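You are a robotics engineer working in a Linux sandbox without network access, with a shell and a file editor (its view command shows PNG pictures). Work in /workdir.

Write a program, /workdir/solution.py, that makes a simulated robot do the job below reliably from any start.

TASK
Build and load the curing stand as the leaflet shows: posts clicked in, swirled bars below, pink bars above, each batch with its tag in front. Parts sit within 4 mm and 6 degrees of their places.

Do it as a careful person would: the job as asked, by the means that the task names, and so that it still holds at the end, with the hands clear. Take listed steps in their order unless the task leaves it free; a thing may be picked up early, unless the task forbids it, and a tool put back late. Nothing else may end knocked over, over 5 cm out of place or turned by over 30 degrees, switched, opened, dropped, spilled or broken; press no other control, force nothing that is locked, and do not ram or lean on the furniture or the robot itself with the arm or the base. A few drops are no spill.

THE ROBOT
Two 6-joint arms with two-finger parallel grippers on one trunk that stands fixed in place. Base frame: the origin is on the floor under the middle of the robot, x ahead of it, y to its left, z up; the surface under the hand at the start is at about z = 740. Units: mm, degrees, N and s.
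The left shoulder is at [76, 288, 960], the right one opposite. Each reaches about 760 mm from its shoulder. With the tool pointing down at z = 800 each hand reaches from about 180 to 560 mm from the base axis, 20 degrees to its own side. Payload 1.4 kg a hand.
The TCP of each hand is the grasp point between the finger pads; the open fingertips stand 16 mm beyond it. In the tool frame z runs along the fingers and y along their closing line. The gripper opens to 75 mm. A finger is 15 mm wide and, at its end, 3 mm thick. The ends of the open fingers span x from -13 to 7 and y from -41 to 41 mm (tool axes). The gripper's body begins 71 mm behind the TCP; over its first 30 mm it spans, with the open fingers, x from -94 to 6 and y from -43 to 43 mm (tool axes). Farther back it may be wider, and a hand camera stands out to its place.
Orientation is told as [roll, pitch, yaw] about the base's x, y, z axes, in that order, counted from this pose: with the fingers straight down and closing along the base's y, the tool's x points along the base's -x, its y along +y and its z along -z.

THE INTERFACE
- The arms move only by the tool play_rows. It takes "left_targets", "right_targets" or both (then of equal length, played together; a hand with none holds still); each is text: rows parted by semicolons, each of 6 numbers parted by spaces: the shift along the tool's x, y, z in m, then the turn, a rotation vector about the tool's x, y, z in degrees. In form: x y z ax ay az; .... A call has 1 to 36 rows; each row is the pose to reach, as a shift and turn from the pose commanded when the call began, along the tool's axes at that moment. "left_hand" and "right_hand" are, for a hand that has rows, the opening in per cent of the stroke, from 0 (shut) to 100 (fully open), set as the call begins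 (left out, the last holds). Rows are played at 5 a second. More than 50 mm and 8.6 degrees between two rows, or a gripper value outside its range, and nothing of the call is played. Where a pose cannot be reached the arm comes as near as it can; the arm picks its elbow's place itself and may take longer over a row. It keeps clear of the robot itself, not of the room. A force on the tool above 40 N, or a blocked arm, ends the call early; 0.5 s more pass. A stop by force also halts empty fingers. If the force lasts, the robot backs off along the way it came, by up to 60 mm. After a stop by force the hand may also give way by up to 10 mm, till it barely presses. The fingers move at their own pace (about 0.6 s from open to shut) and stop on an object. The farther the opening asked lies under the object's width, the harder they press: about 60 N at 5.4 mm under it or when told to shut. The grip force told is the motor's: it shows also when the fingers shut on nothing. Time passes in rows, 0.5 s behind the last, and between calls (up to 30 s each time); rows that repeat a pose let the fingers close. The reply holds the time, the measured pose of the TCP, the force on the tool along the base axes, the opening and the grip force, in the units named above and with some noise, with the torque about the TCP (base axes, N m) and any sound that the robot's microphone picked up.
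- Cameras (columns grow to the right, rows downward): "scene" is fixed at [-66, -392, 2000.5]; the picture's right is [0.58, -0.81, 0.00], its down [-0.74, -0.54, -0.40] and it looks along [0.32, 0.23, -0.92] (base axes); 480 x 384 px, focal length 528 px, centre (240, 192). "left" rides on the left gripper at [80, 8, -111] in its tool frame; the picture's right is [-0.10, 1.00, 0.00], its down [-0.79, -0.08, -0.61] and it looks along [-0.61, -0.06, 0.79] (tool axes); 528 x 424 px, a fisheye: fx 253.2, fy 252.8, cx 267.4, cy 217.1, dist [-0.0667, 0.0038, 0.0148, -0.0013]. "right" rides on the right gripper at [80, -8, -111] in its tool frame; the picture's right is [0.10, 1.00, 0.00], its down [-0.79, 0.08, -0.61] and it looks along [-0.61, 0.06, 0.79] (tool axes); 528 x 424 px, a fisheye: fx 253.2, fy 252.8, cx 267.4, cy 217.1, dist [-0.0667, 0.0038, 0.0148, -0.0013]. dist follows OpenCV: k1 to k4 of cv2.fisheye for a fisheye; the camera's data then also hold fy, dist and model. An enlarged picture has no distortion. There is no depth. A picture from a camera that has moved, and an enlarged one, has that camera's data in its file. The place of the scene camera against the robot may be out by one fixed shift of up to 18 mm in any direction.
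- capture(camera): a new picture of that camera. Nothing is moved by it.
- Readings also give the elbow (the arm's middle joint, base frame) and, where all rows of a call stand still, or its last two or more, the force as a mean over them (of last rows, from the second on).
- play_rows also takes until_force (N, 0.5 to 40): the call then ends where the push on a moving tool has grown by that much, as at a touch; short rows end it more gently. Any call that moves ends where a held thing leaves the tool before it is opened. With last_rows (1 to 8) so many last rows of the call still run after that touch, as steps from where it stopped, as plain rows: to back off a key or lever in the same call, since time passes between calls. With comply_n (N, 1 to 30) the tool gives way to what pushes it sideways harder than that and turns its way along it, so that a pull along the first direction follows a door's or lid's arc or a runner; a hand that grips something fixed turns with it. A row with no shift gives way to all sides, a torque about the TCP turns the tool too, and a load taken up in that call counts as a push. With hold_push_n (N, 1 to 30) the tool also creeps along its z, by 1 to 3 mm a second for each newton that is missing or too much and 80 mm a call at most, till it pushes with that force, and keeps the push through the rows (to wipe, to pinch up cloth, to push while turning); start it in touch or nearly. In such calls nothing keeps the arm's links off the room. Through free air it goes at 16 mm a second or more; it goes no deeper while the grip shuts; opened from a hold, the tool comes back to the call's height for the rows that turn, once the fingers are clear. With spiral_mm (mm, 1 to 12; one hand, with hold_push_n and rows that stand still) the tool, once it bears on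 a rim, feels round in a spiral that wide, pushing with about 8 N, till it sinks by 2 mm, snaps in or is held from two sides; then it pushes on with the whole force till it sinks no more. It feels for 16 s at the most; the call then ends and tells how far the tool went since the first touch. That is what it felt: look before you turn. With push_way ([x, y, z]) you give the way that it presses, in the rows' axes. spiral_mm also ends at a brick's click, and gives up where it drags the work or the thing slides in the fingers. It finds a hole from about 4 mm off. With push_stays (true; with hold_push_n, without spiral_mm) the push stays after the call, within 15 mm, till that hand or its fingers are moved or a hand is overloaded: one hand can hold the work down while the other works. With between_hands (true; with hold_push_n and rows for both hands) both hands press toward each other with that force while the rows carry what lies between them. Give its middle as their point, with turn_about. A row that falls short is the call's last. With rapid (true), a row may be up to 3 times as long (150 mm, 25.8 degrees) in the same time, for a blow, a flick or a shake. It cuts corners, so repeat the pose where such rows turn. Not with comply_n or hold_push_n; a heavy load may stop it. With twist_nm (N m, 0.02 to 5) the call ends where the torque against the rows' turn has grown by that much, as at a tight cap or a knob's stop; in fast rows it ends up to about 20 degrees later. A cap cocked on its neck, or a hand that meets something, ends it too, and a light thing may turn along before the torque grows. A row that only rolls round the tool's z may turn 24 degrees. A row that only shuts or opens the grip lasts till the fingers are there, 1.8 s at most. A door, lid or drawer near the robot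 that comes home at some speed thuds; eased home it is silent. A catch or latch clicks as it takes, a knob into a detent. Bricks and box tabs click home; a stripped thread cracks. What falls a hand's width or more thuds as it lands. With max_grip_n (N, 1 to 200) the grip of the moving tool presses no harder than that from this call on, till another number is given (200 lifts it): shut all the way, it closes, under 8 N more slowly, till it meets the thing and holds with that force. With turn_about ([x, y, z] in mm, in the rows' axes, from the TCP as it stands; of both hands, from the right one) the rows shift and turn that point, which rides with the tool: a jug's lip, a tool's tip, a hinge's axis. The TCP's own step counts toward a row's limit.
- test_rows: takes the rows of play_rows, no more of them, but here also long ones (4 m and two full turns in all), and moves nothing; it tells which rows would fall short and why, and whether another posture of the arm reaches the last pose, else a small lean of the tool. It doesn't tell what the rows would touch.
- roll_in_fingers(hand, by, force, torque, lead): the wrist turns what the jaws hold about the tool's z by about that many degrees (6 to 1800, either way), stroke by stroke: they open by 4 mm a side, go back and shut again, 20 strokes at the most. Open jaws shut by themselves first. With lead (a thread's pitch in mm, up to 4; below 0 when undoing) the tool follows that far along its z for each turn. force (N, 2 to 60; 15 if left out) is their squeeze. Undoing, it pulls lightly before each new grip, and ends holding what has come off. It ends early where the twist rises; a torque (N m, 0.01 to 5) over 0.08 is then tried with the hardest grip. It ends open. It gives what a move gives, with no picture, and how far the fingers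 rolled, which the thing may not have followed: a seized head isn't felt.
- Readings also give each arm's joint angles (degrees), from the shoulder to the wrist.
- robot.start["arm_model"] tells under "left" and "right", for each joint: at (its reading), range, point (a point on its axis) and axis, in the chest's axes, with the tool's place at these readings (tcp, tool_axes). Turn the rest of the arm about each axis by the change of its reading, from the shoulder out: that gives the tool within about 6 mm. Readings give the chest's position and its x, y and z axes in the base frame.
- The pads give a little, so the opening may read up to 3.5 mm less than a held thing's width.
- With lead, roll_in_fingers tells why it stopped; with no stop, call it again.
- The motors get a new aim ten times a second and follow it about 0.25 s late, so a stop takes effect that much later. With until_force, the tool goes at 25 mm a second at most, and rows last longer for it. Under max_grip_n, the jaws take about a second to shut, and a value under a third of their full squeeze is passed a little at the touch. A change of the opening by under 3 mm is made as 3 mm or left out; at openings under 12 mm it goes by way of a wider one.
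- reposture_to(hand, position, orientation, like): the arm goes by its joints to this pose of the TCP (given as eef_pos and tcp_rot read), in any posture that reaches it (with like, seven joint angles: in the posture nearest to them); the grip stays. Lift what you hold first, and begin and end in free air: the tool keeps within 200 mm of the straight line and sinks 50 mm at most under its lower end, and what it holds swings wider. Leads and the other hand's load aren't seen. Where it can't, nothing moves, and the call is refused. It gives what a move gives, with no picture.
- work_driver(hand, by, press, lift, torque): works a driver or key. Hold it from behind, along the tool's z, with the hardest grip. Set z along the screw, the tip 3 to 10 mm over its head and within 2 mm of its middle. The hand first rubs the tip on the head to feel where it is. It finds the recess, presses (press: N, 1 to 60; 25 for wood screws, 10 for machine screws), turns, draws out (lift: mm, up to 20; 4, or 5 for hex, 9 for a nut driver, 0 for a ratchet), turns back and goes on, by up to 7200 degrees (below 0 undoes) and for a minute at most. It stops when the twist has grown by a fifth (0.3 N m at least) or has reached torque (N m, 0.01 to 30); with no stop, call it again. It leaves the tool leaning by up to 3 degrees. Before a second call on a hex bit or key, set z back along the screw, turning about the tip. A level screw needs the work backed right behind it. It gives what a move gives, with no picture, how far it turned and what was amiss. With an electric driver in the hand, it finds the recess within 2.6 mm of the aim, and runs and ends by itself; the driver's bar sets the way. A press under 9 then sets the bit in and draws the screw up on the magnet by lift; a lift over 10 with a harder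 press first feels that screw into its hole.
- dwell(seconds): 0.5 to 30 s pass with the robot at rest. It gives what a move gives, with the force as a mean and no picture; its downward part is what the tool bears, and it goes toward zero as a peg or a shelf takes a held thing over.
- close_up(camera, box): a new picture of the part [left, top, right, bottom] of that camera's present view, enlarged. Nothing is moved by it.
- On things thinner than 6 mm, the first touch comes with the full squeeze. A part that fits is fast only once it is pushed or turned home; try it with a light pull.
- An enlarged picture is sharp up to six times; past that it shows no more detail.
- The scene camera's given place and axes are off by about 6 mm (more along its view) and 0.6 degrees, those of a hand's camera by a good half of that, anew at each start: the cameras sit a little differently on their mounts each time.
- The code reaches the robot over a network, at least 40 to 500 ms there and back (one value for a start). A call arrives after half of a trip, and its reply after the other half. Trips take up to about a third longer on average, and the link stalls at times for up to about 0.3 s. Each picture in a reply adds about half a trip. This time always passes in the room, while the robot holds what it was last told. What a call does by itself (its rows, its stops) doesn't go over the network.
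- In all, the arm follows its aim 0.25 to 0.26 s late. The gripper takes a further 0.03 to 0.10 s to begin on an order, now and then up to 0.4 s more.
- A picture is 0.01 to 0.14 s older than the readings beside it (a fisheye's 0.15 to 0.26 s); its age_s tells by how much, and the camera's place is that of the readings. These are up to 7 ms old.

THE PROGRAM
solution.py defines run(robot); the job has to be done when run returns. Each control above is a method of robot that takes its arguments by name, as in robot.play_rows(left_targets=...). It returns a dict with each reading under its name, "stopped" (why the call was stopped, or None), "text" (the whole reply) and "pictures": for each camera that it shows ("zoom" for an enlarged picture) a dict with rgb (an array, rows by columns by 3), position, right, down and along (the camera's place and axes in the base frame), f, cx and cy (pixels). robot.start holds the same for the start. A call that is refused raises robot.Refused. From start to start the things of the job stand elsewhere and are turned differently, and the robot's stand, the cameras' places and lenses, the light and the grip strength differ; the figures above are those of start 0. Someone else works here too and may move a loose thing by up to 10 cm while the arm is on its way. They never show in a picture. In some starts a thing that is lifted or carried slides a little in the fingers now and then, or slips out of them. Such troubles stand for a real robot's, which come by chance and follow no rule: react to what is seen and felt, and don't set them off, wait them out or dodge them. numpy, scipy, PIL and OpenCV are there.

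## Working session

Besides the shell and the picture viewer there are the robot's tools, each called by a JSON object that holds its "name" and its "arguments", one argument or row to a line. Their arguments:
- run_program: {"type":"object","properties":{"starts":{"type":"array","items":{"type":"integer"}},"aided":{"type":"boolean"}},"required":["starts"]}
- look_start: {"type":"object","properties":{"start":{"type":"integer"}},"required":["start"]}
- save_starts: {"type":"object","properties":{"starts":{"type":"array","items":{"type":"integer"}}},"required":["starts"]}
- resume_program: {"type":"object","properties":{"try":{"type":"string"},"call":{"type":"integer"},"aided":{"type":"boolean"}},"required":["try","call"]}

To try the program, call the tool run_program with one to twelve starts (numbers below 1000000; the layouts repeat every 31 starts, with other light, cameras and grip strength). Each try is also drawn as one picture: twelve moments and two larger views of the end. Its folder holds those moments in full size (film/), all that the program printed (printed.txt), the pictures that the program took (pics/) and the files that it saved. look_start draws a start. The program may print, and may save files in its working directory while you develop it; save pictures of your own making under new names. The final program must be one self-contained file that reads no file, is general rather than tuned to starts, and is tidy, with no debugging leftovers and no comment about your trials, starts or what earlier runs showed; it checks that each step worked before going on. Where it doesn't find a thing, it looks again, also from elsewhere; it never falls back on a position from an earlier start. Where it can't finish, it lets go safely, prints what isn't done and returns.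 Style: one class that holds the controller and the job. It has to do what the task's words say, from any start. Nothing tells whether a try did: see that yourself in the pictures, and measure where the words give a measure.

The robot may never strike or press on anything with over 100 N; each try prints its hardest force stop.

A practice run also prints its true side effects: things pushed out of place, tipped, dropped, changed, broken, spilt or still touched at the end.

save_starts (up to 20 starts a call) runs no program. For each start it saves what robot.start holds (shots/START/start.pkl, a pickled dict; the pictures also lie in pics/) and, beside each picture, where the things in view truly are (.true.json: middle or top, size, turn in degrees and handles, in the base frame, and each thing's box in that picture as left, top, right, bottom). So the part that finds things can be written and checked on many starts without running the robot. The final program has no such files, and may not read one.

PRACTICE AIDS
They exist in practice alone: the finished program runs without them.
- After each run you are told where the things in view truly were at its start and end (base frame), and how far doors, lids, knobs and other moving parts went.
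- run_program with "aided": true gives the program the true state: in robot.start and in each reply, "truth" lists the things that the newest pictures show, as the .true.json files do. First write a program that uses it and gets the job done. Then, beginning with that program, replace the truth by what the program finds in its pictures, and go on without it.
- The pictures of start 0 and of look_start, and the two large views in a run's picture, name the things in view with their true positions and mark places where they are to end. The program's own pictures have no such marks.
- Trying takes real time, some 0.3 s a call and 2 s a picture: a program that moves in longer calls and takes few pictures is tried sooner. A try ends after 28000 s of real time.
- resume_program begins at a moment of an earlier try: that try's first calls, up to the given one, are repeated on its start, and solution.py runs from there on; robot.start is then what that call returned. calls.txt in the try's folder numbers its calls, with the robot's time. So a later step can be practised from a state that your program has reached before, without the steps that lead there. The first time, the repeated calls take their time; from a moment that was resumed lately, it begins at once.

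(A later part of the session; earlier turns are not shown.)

View /workdir/v/m.jpg

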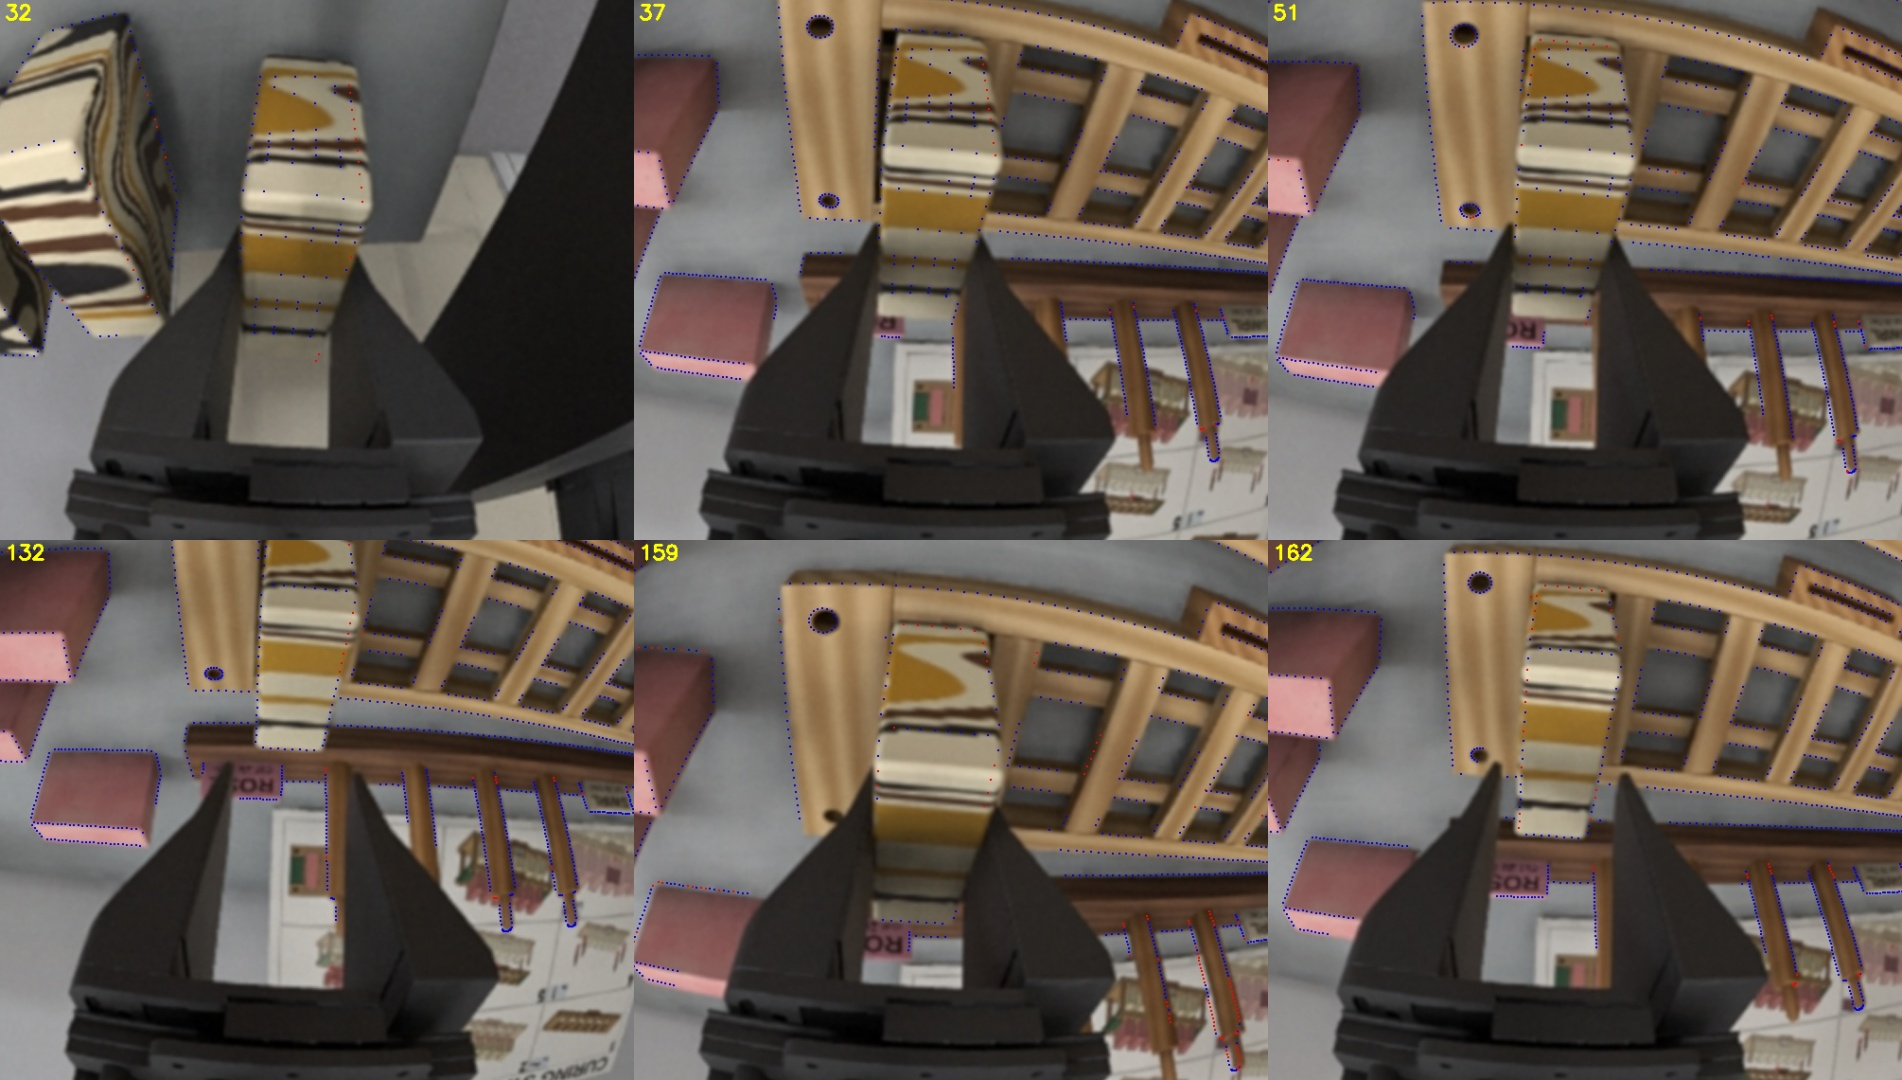

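```bash
cd /workdir && sed -n 200,376p parts/b_models.py
```

```text
        return SHELF_OUTLINE[kind]
    if kind == 'post':
        return post_outline(eye)
    crease = ANY if enlarged else None
    return box_outline(BOXES[kind][0, 1], eye, *{
        'rack': (DARK_WOOD, None, 4, 0.15), 'pink bar': (PINK, BRIGHT, 3, 0.25), 'swirled bar': (ANY, ANY, 3, 0.3),
        'rose tag': (PINK, crease, 2, 0.15), 'swirl tag': (ANY, crease, 2, 0.15)}[plain(kind)])


def crosses(points, eye, boxes, grow, start=0.0):
    """Which sight lines from the points to the eye run through a box, from start mm along them on."""
    way = eye - points
    length = np.linalg.norm(way, axis=1)
    way = way / length[:, None]
    way[np.abs(way) < 1e-9] = 1e-9
    hit = np.zeros(len(points), bool)
    for low, high in boxes:
        a, b = (low - grow - points) / way, (high + grow - points) / way
        enter, leave = np.minimum(a, b).max(1), np.maximum(a, b).min(1)
        hit |= (enter < leave) & (leave > start) & (enter < length)
    return hit


# ---------------------------------------------------------------- pictures

def project(lens, X):
    """Pixels of points given in the camera's frame."""
    x, y, z = X[..., 0], X[..., 1], X[..., 2]
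    if lens.get('model') == 'fisheye':
        radius = np.hypot(x, y) + 1e-9
        angle = np.arctan2(radius, z)
        scale = angle * np.polyval(np.r_[lens['dist'][::-1], 1.0], angle ** 2) / radius
    else:
        scale = 1 / np.maximum(z, 1e-3)
    return np.stack([lens['cx'] + lens['f'] * x * scale, lens['cy'] + lens.get('fy', lens['f']) * y * scale], -1) - 0.5


def sample(image, pixels):
    pixels = np.clip(pixels, -1, 2000).astype(np.float32)
    return cv2.remap(image, pixels[..., 0], pixels[..., 1], cv2.INTER_LINEAR, borderMode=cv2.BORDER_REPLICATE)


def pixels_of(view, points):
    return project(view.lens, apply(inv(view.tool @ view.mount), points))


def in_picture(view, points):
    X = apply(inv(view.tool @ view.mount), points)
    uv = project(view.lens, X)
    height, width = view.image.shape[:2]
    return (uv > 3).all(1) & (uv < [width - 4, height - 4]).all(1) & (unit(X)[:, 2] > np.cos(np.radians(61)))


def edge_steps(view, rows, reach):
    """Scans across each outline sample (base frame), reach pixels either way at every half pixel.

    Returns the colour steps met, and how each sample's place on its scan changes with its place in space."""
    X = rows[:, :3]
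    uv = pixels_of(view, X)
    slope = np.stack([pixels_of(view, X + d) - uv for d in 0.01 * np.eye(3)], 1) / 0.01
    tangent = unit(np.einsum('nk,nkp->np', rows[:, 3:6], slope))
    normal = np.c_[-tangent[:, 1], tangent[:, 0]]
    normal *= np.where(np.einsum('nk,nkp,np->n', rows[:, 6:9], slope, normal) < 0, -1, 1)[:, None]
    across = uv[:, None] + np.arange(-reach - 1, reach + 1.01, 0.5)[None, :, None] * normal[:, None]
    profile = sum(sample(view.image, across + k * tangent[:, None]) for k in (-1, 0, 1)) / 3
    drop = profile[:, :-2] - profile[:, 2:]
    any_step = np.sqrt((drop ** 2).mean(2) + 1.5 * (drop[..., 0] - drop[..., 2]) ** 2)
    return np.einsum('nsc,nc->ns', np.dstack([drop, any_step]), rows[:, 9:]), np.einsum('nkp,np->nk', slope, normal)


def peaks(steps):
    inner = steps[:, 1:-1]
    return np.where((inner >= steps[:, :-2]) & (inner >= steps[:, 2:]), np.maximum(inner, 0), 0)


def nearest_edges(steps):
    """How many pixels each sample lies outside its edge, and a weight for that finding."""
    peak, n = peaks(steps), np.arange(len(steps))
    reach = (peak.shape[1] - 1) / 4
    s = np.linspace(-reach, reach, peak.shape[1])
    best = np.argmax(np.sqrt(peak) * np.exp(-0.4 * (s / reach) ** 2), 1)
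    before, here, after = (steps[n, best + k] for k in range(3))
    error = -s[best] - 0.5 * np.clip(0.5 * (before - after) / np.minimum(before - 2 * here + after, -1e-6), -1, 1)
    return error, np.clip((peak[n, best] - 3) / 6, 0, 1) / (1 + (3 * error / reach) ** 2)


def consensus(steps, J, cov):
    """The change, of those that cov allows, which lays most samples on edges; J gives pixels per change."""
    steps, J = steps[::len(J) // 300 + 1], J[::len(J) // 300 + 1]
    peak = peaks(steps)
    peak = np.pad(peak / (peak + 10), ((0, 0), (8, 8))).astype(np.float32)
    chance, root, n = np.random.default_rng(0), np.linalg.cholesky(cov), np.arange(len(J))
    best = np.zeros((1, len(cov)))
    for scale, blur, count in ((1.5, 5, 1500), (0.5, 4, 60), (0.25, 3, 40), (0.1, 2, 30), (0.04, 1.5, 20)):
        s = np.arange(-12, 13)
        merit = np.max([np.roll(peak, k, 1) * w for k, w in zip(s, np.exp(-0.5 * (s / blur) ** 2))], 0)
        trials = np.r_[best, best.repeat(count, 0) + scale * chance.standard_normal((count * len(best), len(cov)))]
        place = np.clip(np.round(2 * trials @ (J @ root).T).astype(int) + peak.shape[1] // 2, 0, peak.shape[1] - 1)
        score = merit[n, place].mean(1) - 0.002 * (trials ** 2).sum(1)
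        best = trials[np.argsort(-score)[:16]]
    return root @ best[0]


def improvement(steps, J, prior, so_far):
    """One robust Gauss-Newton step, and the covariance that it leaves."""
    error, weight = nearest_edges(steps)
    cov = np.linalg.inv(prior + J.T @ (J * weight[:, None]))
    return -cov @ (prior @ so_far + J.T @ (weight * error)), cov


def borne_out(steps):
    """How well each sample has an edge within about a pixel, from 0 to 1."""
    peak = peaks(steps)
    s = (np.arange(peak.shape[1]) - peak.shape[1] // 2) / 2
    return (np.clip((peak - 3) / 6, 0, 1) * np.clip(2 - np.abs(s), 0, 1)).max(1)


def lever(points, origin, gradient):
    """The gradient with respect to a step (shift and turn) of the body that carries the points."""
    return np.c_[gradient, np.radians(np.cross(points - origin, gradient))]


def placed(T, rows):
    R = T[:3, :3].T
    return np.c_[apply(T, rows[:, :3]), rows[:, 3:6] @ R, rows[:, 6:9] @ R, rows[:, 9:]]


def softened(rgb):
    return cv2.GaussianBlur(rgb.astype(np.float32), (0, 0), 0.6)


def white_balance(rgb):
    """The gains under which the grey of table and floor reads 128."""
    dots = softened(rgb)[::4, ::4].reshape(-1, 3)
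    dots = dots[(dots.mean(1) > 75) & (dots.max(1) < 250)]
    grey = np.median(dots, 0)
    for _ in range(3):
        tint = np.ptp(np.log(np.maximum(dots, 1) / grey), axis=1)
        grey = np.median(dots[tint < np.median(tint)], 0)
    return (128 / grey).astype(np.float32)


def unlike_table(colours):
    """From 0 for the table's plain grey to 1 for what is coloured, dark or white."""
    light = colours.mean(-1)
    coloured = np.ptp(colours, axis=-1) / (0.12 * light.clip(20)) - 0.5
    return np.clip(np.max([coloured, (85 - light) / 20, (light - 185) / 20], 0), 0, 1)


def wooden(colours):
    return colours[:, 0] > colours[:, 2] + 45


def soap_kind(colours):
    """Which soap has a top face of these colours, if any."""
    if len(colours) < 20:
        return None
    if (colours @ PINK[:3] > 0.07 * colours.mean(1)).mean() > 0.6:
        return 'pink bar'
    if (colours @ [1, 0, -1] > 20).mean() > 0.35 and colours.mean(1).std() > 18:
        return 'swirled bar'
    return None


def tag_kind(colours):
    """Which tag has a face of these colours, if any."""
    if len(colours) < 20:
        return None
    red, green, blue = np.log(colours.clip(1)).T
    if ((blue - green > 0.02) & (red - green > 0.2)).mean() > 0.55:
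        return 'rose tag'
    cream = (np.abs(red - green - 0.04) < 0.07) & (np.abs(green - blue - 0.11) < 0.06)
    if cream.mean() > 0.65 and 0.04 < (green < np.percentile(green, 75) - 0.25).mean() < 0.4:
        return 'swirl tag'
    return None
```

```bash
cd /workdir && sed -n 66,400p parts/c_seeing.py
```

```text
class Trouble(Exception):
    """A step did not work out; missing is the part, if any, that has to be looked for."""

    def __init__(self, message, missing=None):
        super().__init__(message)
        self.missing = missing


class Job:
    def __init__(self, robot):
        self.robot, self.reply = robot, robot.start
        self.aim = {hand: self.reading(hand) for hand in SIDE}
        self.nominal_mount = {hand: inv(self.reading(hand)) @ self.camera_pose(robot.start['pictures'][hand])
                              for hand in SIDE}
        self.mount = dict(self.nominal_mount)
        self.last_look = dict(self.aim)
        self.aim_doubt = {hand: LOST_AIM for hand in SIDE}
        self.stickiness = {hand: np.array([0.2, 0.05, 0, 0, 0, 0.05]) for hand in SIDE}
        self.parts, self.task = [], Bag(hand='right')
        self.bottom, self.green, self.rack = self.marks = [
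            self.new_part(kind) for kind in ('bottom shelf', 'green shelf', 'rack')]
        self.table = Bag(T=None, number=len(self.marks))
        self.cov = np.diag(np.r_[ARM_SPREAD, ARM_SPREAD, np.zeros(6 * len(self.marks) + 6)] ** 2)
        self.state = np.zeros(len(self.cov))
        self.keep_out = [(np.eye(4), np.array([((0, -2000, 0), (2000, 2000, TABLE - 1))]))]

    def new_part(self, kind, T=None):
        """T is the part's pose, grip its pose in the hand that holds it, seat its pose on the base that carries it.

        Its origin is the base and seat that it was taken from; failed lists the grasps that did not work."""
        self.parts.append(Bag(kind=kind, style=STYLES.get(kind), T=T, hand=None, grip=None, base=None, seat=None,
                              origin=None, stripes=None, failed=[], done=False, number=len(self.parts)))
        return self.parts[-1]

    # ------------------------------------------------------------ where the hands truly are

    def reading(self, hand):
        turn = Rotation.from_euler('xyz', self.reply[hand + '_tcp_rot'], degrees=True).as_matrix()
        return pose(self.reply[hand + '_eef_pos'], turn @ DOWN)

    def angles(self, hand):
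        swing, lift, _, elbow, pitch, sway, roll = self.reply[hand + '_joint angles']
        return np.array([-SIDE[hand] * swing, lift, elbow, pitch, SIDE[hand] * (sway - 90), SIDE[hand] * roll])

    def opening(self, hand):
        return self.reply[hand + '_opening']

    @staticmethod
    def camera_pose(picture):
        u, _, vt = np.linalg.svd(np.c_[picture['right'], picture['down'], picture['along']])
        return pose(picture['position'], u @ vt)

    def arm_states(self, hand):
        return np.arange(ARM_STATES) + ARM_STATES * (hand == 'right')

    def mark_states(self, mark):
        return np.arange(6) + 2 * ARM_STATES + 6 * mark.number

    def error_rows(self, hand, read):
        """The matrix that turns the filter's state into the step from a read pose to the true one."""
        J = chain(hand, joints(hand, read))[1]
        reach = (np.hypot(*(read[:2, 3] - shoulder(hand)[:2])) - 400) / 150
        rows = np.zeros((6, len(self.state)))
        rows[:, self.arm_states(hand)] = np.c_[J, J[:, 1:4] * reach, J[:, 1:4] * (read[2, 3] - 900) / 100,
                                               np.eye(6)[:, :3], np.eye(6)[:, 3:] @ read[:3, :3], np.eye(6)]
        return rows

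    def true_pose(self, hand, read=None):
        read = self.reading(hand) if read is None else read
        return nudged(read, self.error_rows(hand, read) @ self.state)

    def read_pose(self, hand, T):
        """What the arm reads when the tool is truly at T."""
        read = T
        for _ in range(3):
            read = nudged(read, offset(self.true_pose(hand, read), T))
        return read

    def doubt(self, mark, spread, afresh=False):
        """Widens the filter's doubt about a landmark's pose; afresh drops all it knew of it."""
        k = self.mark_states(mark)
        if afresh:
            self.cov[k], self.cov[:, k] = 0, 0
        self.cov[k, k] += np.asarray(spread) ** 2

    def pin_table(self):
        """Gives the table the frame of the bottom shelf as it lies now, so that what is learnt later moves both alike."""
        source = np.arange(len(self.state))
        source[self.mark_states(self.table)] = self.mark_states(self.bottom)
        self.table.T, self.cov = self.bottom.T, self.cov[np.ix_(source, source)]

    # ------------------------------------------------------------ seeing

    def view_from(self, hand, picture):
        gains = white_balance(picture['rgb'])
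        return Bag(hand=hand, read=self.reading(hand), tool=self.true_pose(hand), mount=self.mount[hand], gains=gains,
                   opening=self.opening(hand), image=softened(picture['rgb']) * gains, lens=picture)

    def enlarged(self, view, point):
        """The view's surroundings of a point, three times as large."""
        u, v = (int(n) for n in np.clip(pixels_of(view, point), 88, np.array(view.image.shape[1::-1]) - 88))
        picture = self.robot.close_up(camera=view.hand, box=[u - 88, v - 88, u + 88, v + 88])['pictures']['zoom']
        mount = view.mount @ pose(R=(inv(self.camera_pose(view.lens)) @ self.camera_pose(picture))[:3, :3])
        return Bag(**{**vars(view), 'mount': mount, 'image': softened(picture['rgb']) * view.gains, 'lens': picture})

    def capture(self, hand):
        return self.view_from(hand, self.robot.capture(camera=hand)['pictures'][hand])

    def look(self, hand):
        """A registered view; one that shows nothing as expected is taken again once the arm has had time to settle."""
        view = self.capture(hand)
        self.register(view)
        if max(view.support.values(), default=0) < 0.6:
            self.reply = self.robot.dwell(seconds=1)
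            view = self.capture(hand)
            self.register(view)
        return view

    def calibrate(self, views):
        """Finds where a camera sits on its hand from the outline of the fingers; gives the share of it that is borne out."""
        nominal = mount = self.nominal_mount[views[0].hand]
        for reach in (30, 7, 5, 3, 2, 2, 2):
            bare = [Bag(image=view.image, lens=view.lens, tool=np.eye(4), mount=mount) for view in views]
            steps, J = map(np.concatenate, zip(*(self.scan(b, placed(inv(mount), finger_outline(view.opening)), mount, reach)
                                                 for b, view in zip(bare, views))))
            if mount is nominal:
                mount = nudged(mount, consensus(steps, -J, MOUNT_DOUBT))
            else:
                mount = nudged(mount, improvement(steps, -J, np.linalg.inv(MOUNT_DOUBT), offset(nominal, mount))[0])
        self.mount[views[0].hand] = mount
        for view in views:
            view.mount = mount
        return borne_out(steps).mean()

    def pose_in(self, view, part):
        if part.hand is None:
            return part.T
        return (view.tool if part.hand == view.hand else self.true_pose(part.hand)) @ part.grip

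    def clear_sight(self, view, points, own=None, behind=0.0):
        """Which points show in the view, not hidden by the hand, the trunk or a part other than own."""
        eye = (view.tool @ view.mount)[:3, 3]
        clear = in_picture(view, points)
        between_fingers = own and own.hand and 'tag' in own.kind and own.style is not FACE_STYLE
        covers = [(view.tool, hand_boxes(view.opening), -1.0 if between_fingers else 1.5), (view.tool @ inv(view.read), TRUNK, 0)]
        covers += [(self.pose_in(view, part), BOXES[part.kind], 1.5) for part in self.parts
                   if part is not own and part.T is not None and own is not False]
        for T, boxes, grow in covers:
            back = inv(T)
            clear[clear] = ~crosses(apply(back, points[clear]), apply(back, eye), boxes, grow, behind)
        return clear

    def showing(self, view, part, T):
        """The samples of a part's outline, in its own frame, that the view shows with the part at T."""
        eye = apply(inv(T), (view.tool @ view.mount)[:3, 3])
        rows = outline(part.kind, eye, view.lens.get('model') != 'fisheye')
        if part.stripes is not None:
            rows = np.r_[rows[np.abs(rows[:, 4]) < 0.5], part.stripes]
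        if part.kind != 'post':
            rows = rows[~crosses(rows[:, :3], eye, BOXES[part.kind], -0.5)]
        return rows[self.clear_sight(view, apply(T, rows[:, :3]), part, 3.0)]

    def find_foot(self, view, bar):
        """Corrects the grip of a bar that still stands on the table: its near end begins at the outermost edge."""
        T, (x, _, z) = view.tool @ bar.grip, BAR
        T[2, 3] = TABLE + np.abs(T[2, :3]) @ BAR
        edge = line((-x, -10, -z), (-x, 10, -z), (-1, 0, -1), ANY, 1)
        steps, J = self.scan(self.enlarged(view, apply(T, (-x, 0, -z))), edge, T, 27)
        peak = peaks(np.median(steps, 0)[None])[0]
        pixels = (np.nonzero(peak >= min(8, peak.max()))[0][-1] - len(peak) // 2) / 2
        shift = pixels / (J[:, :3].mean(0) @ T[:3, 0])
        self.note('foot', T[2, 3] - (view.tool @ bar.grip)[2, 3], shift)
        bar.grip = inv(view.tool) @ T @ pose((shift if abs(shift) < 5 else 0, 0, 0))

    def learn_stripes(self, view, bar):
        """Takes the stripes of a held bar as its outline, in place of the cross edges that they look like."""
        T, (x, _, z), rows = view.tool @ bar.grip, BAR, []
        for y, sense in product((-9, -3, 3, 9), (-1, 1)):
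            rows += [line((-x, y, 2 - z), (-x, y, z - 3), (0, 0, sense), BRIGHT, 0.4),
                     line((3 - x, y, z), (x - 3, y, z), (sense, 0, 0), BRIGHT, 0.5)]
        rows = np.vstack(rows)
        rows[:, 3:6] = 0, 1, 0
        steps = self.scan(view, rows, T, 1)[0]
        rows = rows[(steps.argmax(1) == 3) & (steps[:, 3] > 8) & self.clear_sight(view, apply(T, rows[:, :3]), bar)]
        bar.stripes = rows if len(rows) > 20 else None

    @staticmethod
    def scan(view, rows, T, reach):
        """The colour steps across outline samples placed at T, and their pixels' gradients for a step of T."""
        rows = placed(T, rows)
        steps, gradient = edge_steps(view, rows, reach)
        return steps, lever(rows[:, :3], T[:3, 3], gradient)

    def fit(self, views, part, start, spread, pivot=None):
        """The part's pose by its outline, and the share of that outline which the pictures bear out.

        The spread tells how far it may be from start, along its own axes and turned about its origin or a pivot."""
        root = np.kron(np.eye(2), start[:3, :3]) * spread
        if pivot is not None:
            root[:3, 3:] = np.radians(np.cross(root[3:, 3:].T, start[:3, 3] - pivot)).T
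        T, support, cov = start, 0.0, root @ root.T
        for k, reach in enumerate(REACHES):
            if k in (0, 1, 3):
                shown = [(view, rows) for view in views for rows in [self.showing(view, part, T)] if len(rows)]
            if sum(len(rows) for _, rows in shown) < 12:
                return start, 0.0
            steps, J = map(np.concatenate, zip(*(self.scan(view, rows, T, reach) for view, rows in shown)))
            if k == 0:
                T = nudged(T, consensus(steps, J, cov))
            else:
                T = nudged(T, improvement(steps, J, np.linalg.inv(cov), offset(start, T))[0])
                support = borne_out(steps).mean()
        return T, support

    def top_view(self, view, grid):
        """The view laid onto a grid of points, and where the hand and the picture's rim leave it clear."""
        coarse = grid[::2, ::2]
        clear = self.clear_sight(view, coarse.reshape(-1, 3), False).reshape(coarse.shape[:2]).astype(np.uint8)
        return (cv2.GaussianBlur(sample(view.image, pixels_of(view, grid)), (0, 0), 0.6),
                cv2.erode(clear, None).repeat(2, 0).repeat(2, 1)[:len(grid), :grid.shape[1]])

    def search(self, views, kind, start, span, turns, count=1):
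        """The likeliest poses of a level part within span (x, y) of start, by the outline of its top."""
        rows = placed(pose(R=start[:3, :3]), outline(kind, start[2, :3] * 1e5 + 1e-3))
        rows = rows[rows[:, 2] > rows[:, 2].max() - 2]
        of_wood = kind in SHELF_OUTLINE or kind == 'rack'
        radius = int(np.linalg.norm(rows[:, :2], axis=1).max() / MAP_STEP) + 5
        xs, ys = (np.arange(-n, n + 1) * MAP_STEP for n in np.array(span) // MAP_STEP + radius)
        grid = np.stack(np.meshgrid(xs, ys, [rows[:, 2].mean()], indexing='ij'), -1)[:, :, 0] + start[:3, 3]
        edges, seen, tint = 0, 1e-3, np.ones(grid.shape[:2])
        for view in views:
            top, clear = self.top_view(view, grid)
            slope = np.gradient(top, axis=0) + 1j * np.gradient(top, axis=1)
            if of_wood:
                step = -slope @ rows[0, 9:12]
            else:
                step = (slope ** 2).mean(2) + 1.5 * (slope[..., 0] - slope[..., 2]) ** 2
                tint = np.minimum(tint, np.where(clear, unlike_table(top), 1))
            weight = clear * unit((view.tool @ view.mount)[:3, 3] - grid)[..., 2] ** 4
            edges, seen = edges + weight * step / (np.abs(step) + (12 if of_wood else 30)), seen + weight
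        edges, tint = edges / seen, cv2.morphologyEx(tint, cv2.MORPH_CLOSE, np.ones((5, 5)))
        field = cv2.GaussianBlur(np.dstack([edges.real, edges.imag, tint * (seen > 2e-3)]).astype(np.float32), (0, 0), 0.8)
        scores = []
        for turn in turns:
            turned = placed(pose(R=rz(turn)), rows)
            out = unit(turned[:, 6:8])
            way = (out @ [1, 1j]) ** (1 if of_wood else 2)
            kernel = np.zeros((2 * radius + 1, 2 * radius + 1, 3), np.float32)
            filled = np.array([0, 0, 0 if of_wood else 1.5])
            for shift, value in ((0, np.c_[way.real, way.imag, 0 * way.real]), (-3, filled), (4, -filled)):
                np.add.at(kernel, tuple(np.round((turned[:, :2] + shift * out).T / MAP_STEP).astype(int) + radius), value)
            scores.append(cv2.matchTemplate(field, kernel, cv2.TM_CCORR))
        best, which, poses = np.max(scores, 0), np.argmax(scores, 0), []
        for _ in range(count):
            i, j = np.unravel_index(best.argmax(), best.shape)
            poses.append(nudged(start, np.r_[xs[i + radius], ys[j + radius], 0, 0, 0, turns[which[i, j]]]))
            best[max(i - 4, 0):i + 5, max(j - 4, 0):j + 5] = -np.inf
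        return poses

    def register(self, view, guesses=None, least=0.3):
        """Fits the landmarks in a view and updates the filter with those of which the least share is borne out."""
        hand, near = view.hand, self.arm_states(view.hand)[-6:]
        keep = np.exp(-np.linalg.norm(offset(self.last_look[hand], view.read) * [1, 1, 1, 3, 3, 3]) / 120 - 0.03)
        self.last_look[hand] = view.read
        self.state[near] *= keep
        self.cov[near] *= keep
        self.cov[:, near] *= keep
        self.cov[near, near] += (1 - keep ** 2) * ARM_SPREAD[-6:] ** 2
        marks = [mark for mark in self.marks if mark.T is not None and mark.hand is None]
        for mark in marks:
            self.doubt(mark, (0.05 if mark is self.rack else 0.15) * LYING)
        match = self.agree(view, marks, guesses or {}, least)
        if max(match.support, default=0) < 0.7 and not guesses:
            self.cov[near, near] += ASTRAY ** 2
            wide = self.agree(view, marks, {}, 0.85)
            if wide.marks:
                match = wide
            else:
                self.cov[near, near] -= ASTRAY ** 2
        if not match.marks:
            bars = [part for part in self.parts if part.base is self.table and part.T is not None and 'bar' in part.kind]
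            bars.sort(key=lambda bar: -len(self.showing(view, bar, bar.T)))
            match = self.agree(view, bars[:3], {}, 0.55)
        gain = self.cov @ match.rows.T @ np.linalg.inv(match.before)
        expected = self.true_pose(hand, view.read)
        self.state += gain @ match.step
        self.cov -= gain @ (match.before - match.after) @ gain.T
        for mark in self.marks + [self.table]:
            k = self.mark_states(mark)
            if mark.T is not None:
                mark.T, self.state[k] = nudged(mark.T, self.state[k]), 0
        self.carry_along()
        view.tool = nudged(view.read, offset(view.read, expected) + match.step[:6])
        view.support = {mark.kind: share for mark, share in zip(match.marks, match.support)}

    def carry_along(self):
        for part in self.parts[len(self.marks):]:
            if part.base is not None and part.T is not None:
                part.T = part.base.T @ part.seat

    def agree(self, view, marks, guesses, least):
        """Aligns the view with those of the parts that it bears out; a part that is no landmark counts as roughly known."""
        while True:
            G, noise = self.error_rows(view.hand, view.read), [0.15, 0.15, 0.15, 0.06, 0.06, 0.06]
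            for mark in marks:
                if mark.number < len(self.marks):
                    G, noise = np.r_[G, np.eye(len(self.state))[self.mark_states(mark)]], noise + [0.05] * 3 + [0.02] * 3
                else:
                    rows = riding(mark.T[:3, 3] - self.table.T[:3, 3]) @ np.eye(len(self.state))[self.mark_states(self.table)]
                    G, noise = np.r_[G, rows], noise + [2, 2, 0.2, 0.1, 0.1, 1]
            before = G @ self.cov @ G.T + np.diag(np.square(noise))
            step, after, support = self.align(view, marks, guesses, before)
            if min(support, default=1) >= least:
                return Bag(marks=marks, support=support, rows=G, step=step, before=before, after=after)
            marks = [mark for mark, share in zip(marks, support) if share >= least]

    def align(self, view, marks, guesses, before):
        """The steps of the tool and the landmarks that best explain a view, their covariance and support."""
        expected, prior = self.error_rows(view.hand, view.read) @ self.state, np.linalg.inv(before)
        step = np.concatenate([np.zeros(6)] + [offset(m.T, guesses.get(m.kind, m.T)) for m in marks])
        for k, reach in enumerate((9, 7, 5) + REACHES[1:] if guesses else REACHES):
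            view.tool = nudged(view.read, expected + step[:6])
            poses = [nudged(mark.T, step[6 * i + 6:6 * i + 12]) for i, mark in enumerate(marks)]
            if k in (0, 1, 3):
                shown = [self.showing(view, mark, T) for mark, T in zip(marks, poses)]
            used = [i for i, rows in enumerate(shown) if len(rows) >= 25]
            if not used:
                return 0 * step, before, [0.0] * len(marks)
            scans = [self.scan(view, shown[i], poses[i], reach) for i in used]
            steps, own = map(np.concatenate, zip(*scans))
            owner = np.repeat(used, [len(shown[i]) for i in used])
            arms = np.array([T[:3, 3] - view.tool[:3, 3] for T in poses])[owner]
            J = np.hstack([-own - np.c_[0 * arms, np.radians(np.cross(arms, own[:, :3]))]]
                          + [own * (owner == i)[:, None] for i in range(len(marks))])
```

```bash
cd /workdir && grep -h " foot " runs/07[67]_start*/log.txt runs/079*/log.txt | awk '{print $4,$5}' | python3 -c "
import sys,numpy as np
a=np.array([[float(x) for x in l.split()] for l in sys.stdin]); print(len(a)); print('dz pct',np.percentile(a[:,0],[0,2,10,50,90,98,100])); print('shift pct',np.percentile(a[:,1],[0,2,10,50,90,98,100])); print(np.polyfit(a[:,0],a[:,1],1)); print(a[np.abs(a).max(1)>2.5])"
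ls runs | sed 's/_.*//' | uniq | tail -30 | tr '\n' ' '; echo; grep -h " foot " runs/0[5-7]*_start*/log.txt | awk '{print $4,$5}' | python3 -c "
import sys,numpy as np
a=np.array([[float(x) for x in l.split()] for l in sys.stdin if len(l.split())==2]); print(len(a)); print('dz pct',np.percentile(a[:,0],[0,1,10,50,90,99,100])); print('shift pct',np.percentile(a[:,1],[0,1,10,50,90,99,100])); print(np.polyfit(a[:,0],a[:,1],1)); print(a[np.abs(a[:,1])>3.5].round(1).tolist())"; df -h /workdir | tail -1; nproc
```

```text
149
dz pct [-3.56   -1.0928 -0.206   1.08    2.822   4.44    6.07  ]
shift pct [-5.94   -3.3276 -1.564   0.44    1.918   2.4416  2.76  ]
[ 0.3142812  -0.18647008]
[[ 0.94 -3.04]
 [ 2.51  0.28]
 [ 1.26  2.7 ]
 [ 2.6  -1.87]
 [ 2.92  0.56]
 [ 2.7   0.85]
 [ 2.59 -0.71]
 [ 3.28  2.24]
 [ 2.56 -2.58]
 [ 2.95  0.66]
 [-1.96 -3.83]
 [ 3.34  2.24]
 [ 4.44  1.02]
 [ 1.    2.76]
 [ 2.91  0.56]
 [ 1.29 -3.75]
 [ 2.9   0.95]
 [ 2.71 -0.26]
 [ 2.9   1.71]
 [ 2.89  0.98]
 [ 3.48  1.95]
 [ 6.07  0.95]
 [ 4.44  0.31]
 [ 2.82  1.72]
 [ 0.64 -2.58]
 [ 4.95 -1.9 ]
 [ 3.89  2.19]
 [ 2.83 -0.86]
 [ 2.65 -0.8 ]
 [ 1.08 -3.31]
 [ 0.26 -2.61]
 [-3.56 -5.94]]
050 051 052 053 054 055 056 057 058 059 060 061 062 063 064 065 066 067 068 069 070 071 072 073 074 075 076 077 078 079 
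682
dz pct [-3.56   -1.8952 -0.1     1.205   2.929   5.1333  7.35  ]
shift pct [-5.94   -3.7652 -1.578   0.42    1.84    2.7057  6.79  ]
[ 0.24432491 -0.14894337]
[[0.1, -4.8], [1.2, 6.8], [1.7, -4.2], [1.7, -3.5], [1.9, -4.4], [-2.5, -3.7], [2.5, -3.6], [0.9, -3.9], [-2.1, -5.4], [1.1, -3.6], [-2.0, -3.8], [1.3, -3.8], [-3.6, -5.9]]
/dev/vda        252G   56G   26G  69% /
2
```

```bash
cd /workdir && cat parts/d_moving.py; sed -n 400,491p parts/c_seeing.py
```

```text
    # ------------------------------------------------------------ moving

    def note(self, *words):
        pass

    def play(self, hand, aims, opening=None, **options):
        """Commands the tool through the poses, one to a row; False where the robot stopped on the way.

        Poses that would graze the trunk are shifted ahead, the farther the more often the robot has balked at them."""
        skin_points = hand_points(round(max(self.opening(hand), opening or 0)))
        if opening is not None:
            options[hand + '_hand'] = float(np.clip(opening / 0.75, 0, 100))
        aims, berth = list(aims), 1.0
        for _ in range(len(aims) // 12 + 6):
            path = [self.aim[hand]]
            while aims and len(path) <= 36:
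                step = offset(path[-1], aims[0])
                share = 1 / (int(max(np.linalg.norm(step[:3]) / 38, np.linalg.norm(step[3:]) / 8.3)) + 1)
                aim = aims.pop(0) if share == 1 else nudged(path[-1], share * step)
                path.append(pose((intrusion(apply(aim, skin_points), berth), 0, 0)) @ aim)
            rows = [offset(np.eye(4), inv(path[0]) @ aim) * [1e-3, 1e-3, 1e-3, 1, 1, 1] for aim in path[1:]]
            options[hand + '_targets'] = ';'.join(' '.join('%.5f' % v for v in row) for row in rows)
            self.reply = self.robot.play_rows(**options)
            short = re.search(r'out of reach.*?row (\d+)', self.reply['text'])
            way = np.linalg.norm(offset(path[0], path[-1]) * [1, 1, 1, 3, 3, 3])
            self.aim[hand], self.aim_doubt[hand] = path[-1], self.aim_doubt[hand] + LOST_AIM * (0.002 + way / 4000)
            if short or self.reply['stopped']:
                self.aim[hand], self.aim_doubt[hand] = self.reading(hand), 4 * LOST_AIM
            if 'heard' in self.reply['text'] or self.reply['stopped']:  # dev
                self.note('STOP', self.reply['stopped'], [l for l in self.reply['text'].split('\n') if 'heard' in l], self.opening(hand))
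            self.check_hold(hand)
            if self.reply['stopped']:
                return False
            if short:
                self.note('SHORT', len(path) - 1, [l[55:] for l in self.reply['text'].split('\n') if 'out of reach' in l])
                self.renew_aim(hand)
                aims, berth = path[int(short[1]) + 2:] + aims, min(berth + 1.5, 4)
            if not aims:
                break
        return True

    def renew_aim(self, hand):
        """Commands the pose that the arm has, so that the commanded pose is known again after a row has fallen short."""
        with suppress(self.robot.Refused):
            self.robot.reposture_to(hand=hand, position=self.reply[hand + '_eef_pos'],
                                    orientation=self.reply[hand + '_tcp_rot'], like=self.reply[hand + '_joint angles'])
            self.aim_doubt[hand] = LOST_AIM / 4

    def check_hold(self, hand):
        part = self.held(hand)
        if part and (self.opening(hand) < 0.5 * part.style.width or 'left the tool' in (self.reply['stopped'] or '')):
            part.T, part.hand = self.true_pose(hand) @ part.grip, None
            raise Trouble('the %s slipped out' % part.kind, part)

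    def posture(self, hand, T, least_bend=0.0):
        return joints(hand, self.read_pose(hand, T), least_bend)

    def aim_for(self, hand, q, lead=0.0, push=(0, 0, 0)):
        """The command, led by some degrees, under which the arm rests at q and pushes so with the foot of its load."""
        part, (T, J), torque = self.held(hand), chain(hand, q), 0
        if part:
            style = part.style
            arm = T[:3, :3] @ apply(part.grip, (0, 0, -style.foot))
            torque = (np.degrees(J[:3].T) @ np.add(push, (0, 0, style.weight)) + J[3:].T @ np.cross(arm, push)) / 1000
        return chain(hand, q + lead + np.degrees(torque / STIFFNESS))[0]

    def correct_aim(self, hand, lack, scatter):
        """Learns where the commanded pose truly is from the degrees by which joints fell short of their places."""
        H, P = np.linalg.inv(chain(hand, self.angles(hand))[1]), self.aim_doubt[hand]
        gain = P @ H.T @ np.linalg.inv(H @ P @ H.T + np.diag(scatter ** 2))
        change = gain @ lack
        change /= max(np.abs(change / np.sqrt(P.diagonal())).max() / 2.5, 1)
        self.aim[hand], self.aim_doubt[hand] = nudged(self.aim[hand], -change), P - gain @ H @ P

    def glide(self, hand, targets, pace=35.0, opening=None, by_joints=False, push=(0, 0, 0)):
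        """Moves the tool through true poses, on straight lines or by its joints, leading each by its friction.

        The joints turn slowly on short ways, which lead close to things, since they do not all lag alike."""
        corners = [self.reading(hand)] + [self.read_pose(hand, T) for T in targets]
        mark, sense, aims = joints(hand, corners[0]), np.zeros(6), []
        for A, B in zip(corners, corners[1:]):
            step, a, b = offset(A, B), joints(hand, A), joints(hand, B)
            rate = 1.3 if not by_joints else 7 if np.linalg.norm(step[:2]) > 60 else 3.5
            n = int(1.5 * max(np.linalg.norm(step[:3]) / pace, np.linalg.norm(step[3:]) / 6, np.abs(b - a).max() / rate)) + 2
            for u in np.minimum(np.arange(1, n + 2) / n, 1):
                u = u * u * (3 - 2 * u)
                q = a + u * (b - a) if by_joints else joints(hand, nudged(A, step * u))
                moved = np.abs(q - mark) > 0.06
                sense, mark = np.where(moved, np.sign(q - mark), sense), np.where(moved, q, mark)
                aims.append(self.aim_for(hand, q, sense * friction(q), push))
        arrived = self.play(hand, aims, opening)
        self.note('glide', hand, offset(corners[-1], self.reading(hand)), 'q', q, q - self.angles(hand), sense)
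        if arrived and by_joints and 'out of reach' not in self.reply['text']:
            self.correct_aim(hand, q - self.angles(hand), np.where(sense, 0.2, 0.8))
        return arrived

    def misses(self, hand, goal, tip, swing):
        """The miss of a point of the tool from its place in the read pose goal, and the joints' effect on it.

        With swing the sideways miss is taken from the arc that the shoulder alone would describe."""
        now, J = self.reading(hand), chain(hand, self.angles(hand))[1]
        rows = riding(now[:3, :3] @ tip)
        arc = rows[:3] @ J[:, 1]
        rows[:2] -= swing * np.outer(arc[:2] / arc[2], rows[2])
        return rows @ offset(now, goal), rows @ J

    def pulse(self, hand, step):
        """Turns the joints by a small step with a short pulse, after which friction holds them."""
        q = self.angles(hand)
        pulse = np.sign(step) * (friction(q) + self.stickiness[hand]) + step / PULSE_GAIN
        if not self.play(hand, [self.aim_for(hand, q, pulse)] * 2 + [self.aim_for(hand, q + step)]):
            return False
        lack = (q + step - self.angles(hand)) / PULSE_GAIN
        self.pulsed(hand, q, step, pulse)
        self.correct_aim(hand, lack, np.where(step, 0.3 + 0.5 * np.abs(step), 1.5))
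        self.stickiness[hand] = np.clip(self.stickiness[hand] + 0.25 * np.clip(lack * np.sign(step), -0.4, 0.4), -0.4, 0.6)
        return True

    def shoulder_turn(self, hand, q, height):
        """The step of the joints that lifts the tool by the shoulder alone."""
        return np.eye(6)[1] * height / chain(hand, q)[1][2, 1]

    def trim(self, hand, T, slack, tip=PAD, swing=False, pulses=20):
        """Pulses the joints until the tool is at a true pose.

        All joints make the rough steps; the light ones of the wrist make the fine ones."""
        goal = self.read_pose(hand, T)
        trace = []  # dev
        for _ in range(pulses):
            miss, J = self.misses(hand, goal, tip, swing)
            share = np.abs(miss) / slack
            trace.append('%.1f%s' % (share.max(), 'xyzrpw'[share.argmax()]))  # dev
            if share.max() < 1:
                break
            if share[2:5].max() > 1 or np.abs(miss[:2]).max() > 2.2:
                J = J / [[1.5], [1.5], [2], [0.5], [0.5], [0.5]]
                step = np.linalg.solve(J.T @ J + 0.3 * np.eye(6), J.T @ (miss / [1.5, 1.5, 2, 0.5, 0.5, 0.5]))
                step[np.abs(step) < 0.15] = 0
                trace[-1] += '*'  # dev
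            else:
                step = np.r_[0, 0, 0, np.linalg.solve(J[[0, 1, 5], 3:], (miss * (share > 0.6))[[0, 1, 5]])]
                step[np.abs(step) < 0.3 * np.abs(step).max()] = 0
            if not self.pulse(hand, step / max(np.abs(step).max() / 1.5, 1)):
                break
        self.note('trim', hand, ' '.join(trace), offset(goal, self.reading(hand)), 'st', self.stickiness[hand])

    def pulsed(self, *a):
        pass

    def swung(self, hand, T, height):
        """The true pose that lies so much higher than T by a turn of the shoulder alone."""
        q = self.posture(hand, T)
        return self.true_pose(hand, chain(hand, q + self.shoulder_turn(hand, q, height))[0])

    def swing(self, hand, height):
        """Raises or lowers the tool by the shoulder alone: friction holds the other joints, so the way is exact."""
        q = self.angles(hand)
        turn = self.shoulder_turn(hand, q, height)
        lead = np.sign(turn) * friction(q)
        return self.play(hand, [self.aim_for(hand, q, lead + u * turn) for u in (0.3, 0.55, 0.75, 0.9, 1, 1)])

    def press(self, hand, q, forces):
        """Pushes straight down from the posture q with one force after the other."""
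        return self.play(hand, [self.aim_for(hand, q, push=(0, 0, -force)) for force in forces])

    def set_fingers(self, hand, opening, force=None):
        options = {} if force is None else {'max_grip_n': force}
        self.play(hand, [self.aim[hand]] * (2 if opening else 6), opening, **options)

    # ------------------------------------------------------------ finding a way

    def reaches(self, hand, T, margin=6.0):
        return joint_margin(self.posture(hand, T)) >= margin

    def obstacles(self, but=None):
        return solids([(part.T, HULLS[part.kind]) for part in self.parts
                       if part.T is not None and part.hand is None and part is not but] + self.keep_out)

    def neighbours(self, part):
        """All obstacles to a part but the table, which comes last."""
        return tuple(values[:-1] for values in self.obstacles(part))

    def clearance(self, hand, T, carried, obstacles, berth=0.0):
        """How far points carried by the tool at T stay from the obstacles, and from a berth round the robot."""
        points = apply(T, carried)
        room = gap(points, obstacles)
        return min(room, gap(apply(self.read_pose(hand, T), carried), ROBOT) - berth) if points[:, 0].min() < 210 else room

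    def route(self, hand, start, goal, carried, obstacles):
        """The corners of a clear and low way by the joints from start to goal; None if there is none.

        It passes higher than a bar stands and keeps 14 mm from everything, except near its ends."""
        ends = [(T[:3, 3], min(self.clearance(hand, T, carried, obstacles) - 2.5, 1.5)) for T in (start, goal)]

        def tool_at(q):
            return self.true_pose(hand, chain(hand, q)[0])

        def passable(a, b):
            step = offset(tool_at(a), tool_at(b))
            n = int(max(np.linalg.norm(step[:3]) / 10, np.linalg.norm(step[3:]) / 4)) + 1
            for k in sorted(range(1, n + 1), key=lambda k: k % 4):
                T = tool_at(a + (b - a) * k / n)
                needed = min(14, *(least + 0.2 * np.linalg.norm(T[:2, 3] - p[:2]) for p, least in ends))
                if self.clearance(hand, T, carried, obstacles) < needed:
                    return False
            return True

        def lifts(T, height):
            """Postures over T at a height: straight up, or leaning or drawn aside, as far as the arm reaches.

            The shoulder had best turn plainly one way on the descent, or its friction is not foreseen."""
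            outward, low = unit((T[:3, 3] - shoulder(hand)) * [1, 1, 0]), self.posture(hand, T)
            ahead, lean = np.eye(6)[0], np.r_[0, 0, 0, np.cross(outward, [0, 0, 1])]
            for step in (0 * lean, 15 * lean, 30 * ahead, -30 * ahead, 30 * lean, 15 * lean - 40 * ahead, 70 * ahead):
                q = self.posture(hand, nudged(raised(T, max(height - T[2, 3], 0)), step), 24).clip(JOINT_LOW, JOINT_HIGH)
                plain = np.r_[q[0], low[1] - 4, q[2:]]
                if height > T[2, 3] + 20 and abs(low[1] - q[1]) < 4 and passable(low, plain):
                    yield plain
                if passable(low, q):
                    yield q

        heights = [start[2, 3], goal[2, 3]]
        if np.linalg.norm(offset(start, goal)[:2]) > 40:
            heights += [TABLE + 2 * BAR[2] + 10 - (carried @ T[2, :3]).min() for T in (start, goal)]
        for height in np.arange(min(max(heights), 1000), 1030, 20):
            ups = list(islice(lifts(start, height), 3))
            for down in islice(lifts(goal, height), 3 if ups else 0):
                for up in ups:
                    if passable(up, down):
                        corners = [start, tool_at(up), tool_at(down), goal]
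                        return [B for A, B in zip(corners, corners[1:]) if np.abs(offset(A, B)).max() > 1] or [goal]
        return None

    def held(self, hand):
        return next((part for part in self.parts if part.hand == hand), None)

    @staticmethod
    def loaded_hand(part, grip):
        """Points on the skin of the hand and of the part that it holds."""
        return np.vstack([hand_points(part.style.width)] + [apply(grip, skin(low, high, 14)) for low, high in BOXES[part.kind]])

    def travel(self, hand, goal, opening=None):
        """Takes the tool, with what it holds, round everything to a true pose."""
        other = 'left' if hand == 'right' else 'right'
        if np.linalg.norm(self.true_pose(other)[:3, 3] - REST[other][:3, 3]) > 40 and goal is not REST[hand]:
            self.travel(other, REST[other])
        if opening and opening < self.opening(hand) - 3:
            self.set_fingers(hand, opening)
        part = self.held(hand)
        carried = self.loaded_hand(part, part.grip) if part else hand_points(opening or round(self.opening(hand)))
        corners = self.route(hand, self.true_pose(hand), goal, carried, self.obstacles())
        if corners is None:
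            raise Trouble('the %s hand finds no clear way' % hand)
        if not self.glide(hand, corners, 30 if part else 40, opening, by_joints=True):
            raise Trouble('the %s hand was stopped: %s' % (hand, self.reply['stopped']))
                          + [own * (owner == i)[:, None] for i in range(len(marks))])
            if reach == REACHES[0]:
                step = step + consensus(steps, J, before)
            else:
                change, after = improvement(steps, J, prior, step)
                step = step + change
        return step, after, [borne_out(steps)[owner == i].mean() if i in used else 0.0 for i in range(len(marks))]

    def colours(self, views, T, points):
        """The colours, from all views that show them, of points given in the frame T."""
        points = apply(T, points)
        return np.concatenate([sample(v.image, pixels_of(v, points)[None])[0][self.clear_sight(v, points, False)]
                               for v in views])

    def find_shelves(self, view):
        """Poses for the shelves that a view shows well, told apart by their end blocks."""
        guesses = {}
        ends = [(x, y, SHELF_TOP) for x in range(-24, 25, 8) for y in (-158, -150, 150, 158)]
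        for T in self.search([view], 'green shelf', pose((380, 0, TABLE)), (220, 260), np.arange(-21, 22, 3), 14):
            T, support = self.fit([view], self.green, T, [4, 4, 5, 2, 2, 1.5])
            dots = self.colours([view], T, ends)
            for kind, fits in (('green shelf', dots[:, 1] > dots[:, 0] + 12), ('bottom shelf', wooden(dots))):
                if len(dots) < 7 or support < 0.45 or fits.mean() < 0.75:
                    continue
                score = support * len(self.showing(view, self.green, T)) ** 0.5
                if score > guesses.get(kind, (0, None))[0]:
                    guesses[kind] = score, T
        return {kind: T for kind, (_, T) in guesses.items()}

    def holder_side(self, view, shelf):
        """Below zero where a view shows a shelf's tag holder as its pose has it, above zero where it shows it opposite."""
        walls = (lattice((x, -28, SHELF_TOP), (x, 28, SHELF_TOP), 4) for x in (-70, 70))
        near, far = (wooden(self.colours([view], shelf.T, wall)) for wall in walls)
        return (far.sum() + 1) / (len(far) + 2) - (near.sum() + 1) / (len(near) + 2)

    def adopt(self, view, guesses):
        """Registers a view from guessed poses; a landmark that is new or far from its place starts afresh."""
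        for mark in self.marks:
            if mark.kind in guesses:
                T, G = guesses[mark.kind], self.error_rows(view.hand, view.read)[:3]
                allowed = 8 + 4 * np.sqrt(np.trace(G @ self.cov @ G.T))
                if mark.T is None or np.linalg.norm(offset(mark.T, T)[:2]) > allowed:
                    mark.T = pose((*T[:2, 3], TABLE + (RACK[2] if mark is self.rack else 0)), rz(heading(T)))
                    self.doubt(mark, 50 * LYING, afresh=True)
        self.register(view, guesses, 0.6)

    def find_rack(self, view):
        start = pose((*apply(self.bottom.T, (120, 0, 0))[:2], TABLE + RACK[2]))
        trials = self.search([view], 'rack', start, (70, 120), np.arange(-15, 16, 2), 4)
        T, support = max((self.fit([view], self.rack, T, 9 * LYING) for T in trials), key=lambda fit: fit[1])
        return {'rack': T} if support > 0.5 else {}

    def occupied(self, points, but=None):
        """Whether one of the points lies in a known part."""
        return any(inside(points, part.T, BOXES[part.kind]).any() for part in self.parts
                   if part is not but and part.T is not None and part.hand is None)

    def borne_singly(self, views, part, T):
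        """The share of a part's outline that the views bear out, where each may be a little off in its own way."""
        shares = [self.fit([view], part, T, (0.7, 0.7, 0.3, 0.1, 0.1, 0.3))[1] for view in views]
        return np.average(shares, weights=[len(self.showing(view, part, T)) + 1e-6 for view in views])

    def print_side(self, views, T):
        """How much darker the big print makes a flat tag toward its +x than toward its -x."""
        bands = [lattice((x - 3, -16, TAG[0]), (x + 3, 16, TAG[0]), 2) for x in (-9, 9)]
        shades = [[self.colours([view], T, band).mean(1) for band in bands] for view in views]
        return np.median([np.log(back.mean() / front.mean()) for back, front in shades if len(back) and len(front)] or 0)

    def looks_like(self, views, kind, T):
        """Which soap or tag has the colours seen on a part of that shape; each view votes, as glare may bleach one."""
        half = BOXES[kind][0, 1]
        if 'bar' in kind:
            judge, face = soap_kind, lattice((half - (6, 5, 0)) * [-1, -1, 1], half - (6, 5, 0), 6)
        else:
            judge, face = tag_kind, lattice(-(half - 5).clip(0), (half - 5).clip(0), 3)
        votes = [judge(self.colours([view], T, face)) for view in views]
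        return max(filter(None, votes), key=votes.count, default=None)

    def candidates(self, views, kind, start, span, spread):
        """(support, kind, pose) of what is shaped like a bar or a tag near start and is no known part, best first."""
        core, posture, found = (BOXES[kind][0, 1] - 8).clip(0), kind[:-len(plain(kind))], []
        for T in self.search(views, kind, start, span, np.arange(-90, 90, 6), 100):
            if not self.occupied(apply(T, lattice(-core, core, 12))) and (name := self.looks_like(views, kind, T)):
                part = Bag(kind=posture + name, stripes=None, hand=None)
                T, support = self.fit(views, part, T, spread)
                if support > 0.55 and sunk(kind, T) > 3:
                    T, support = self.fit(views, part, raised(T, sunk(kind, T)), np.multiply(spread, 0.6))
                if support > 0.55 and sunk(kind, T) < 4 and not self.occupied(T[None, :3, 3]):
                    if name := self.looks_like(views, kind, T):
                        found.append((self.borne_singly(views, part, T), posture + name, T))
        return sorted((item for item in found if item[0] > PROOF[plain(item[1])] + 0.05), key=lambda item: -item[0])
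```

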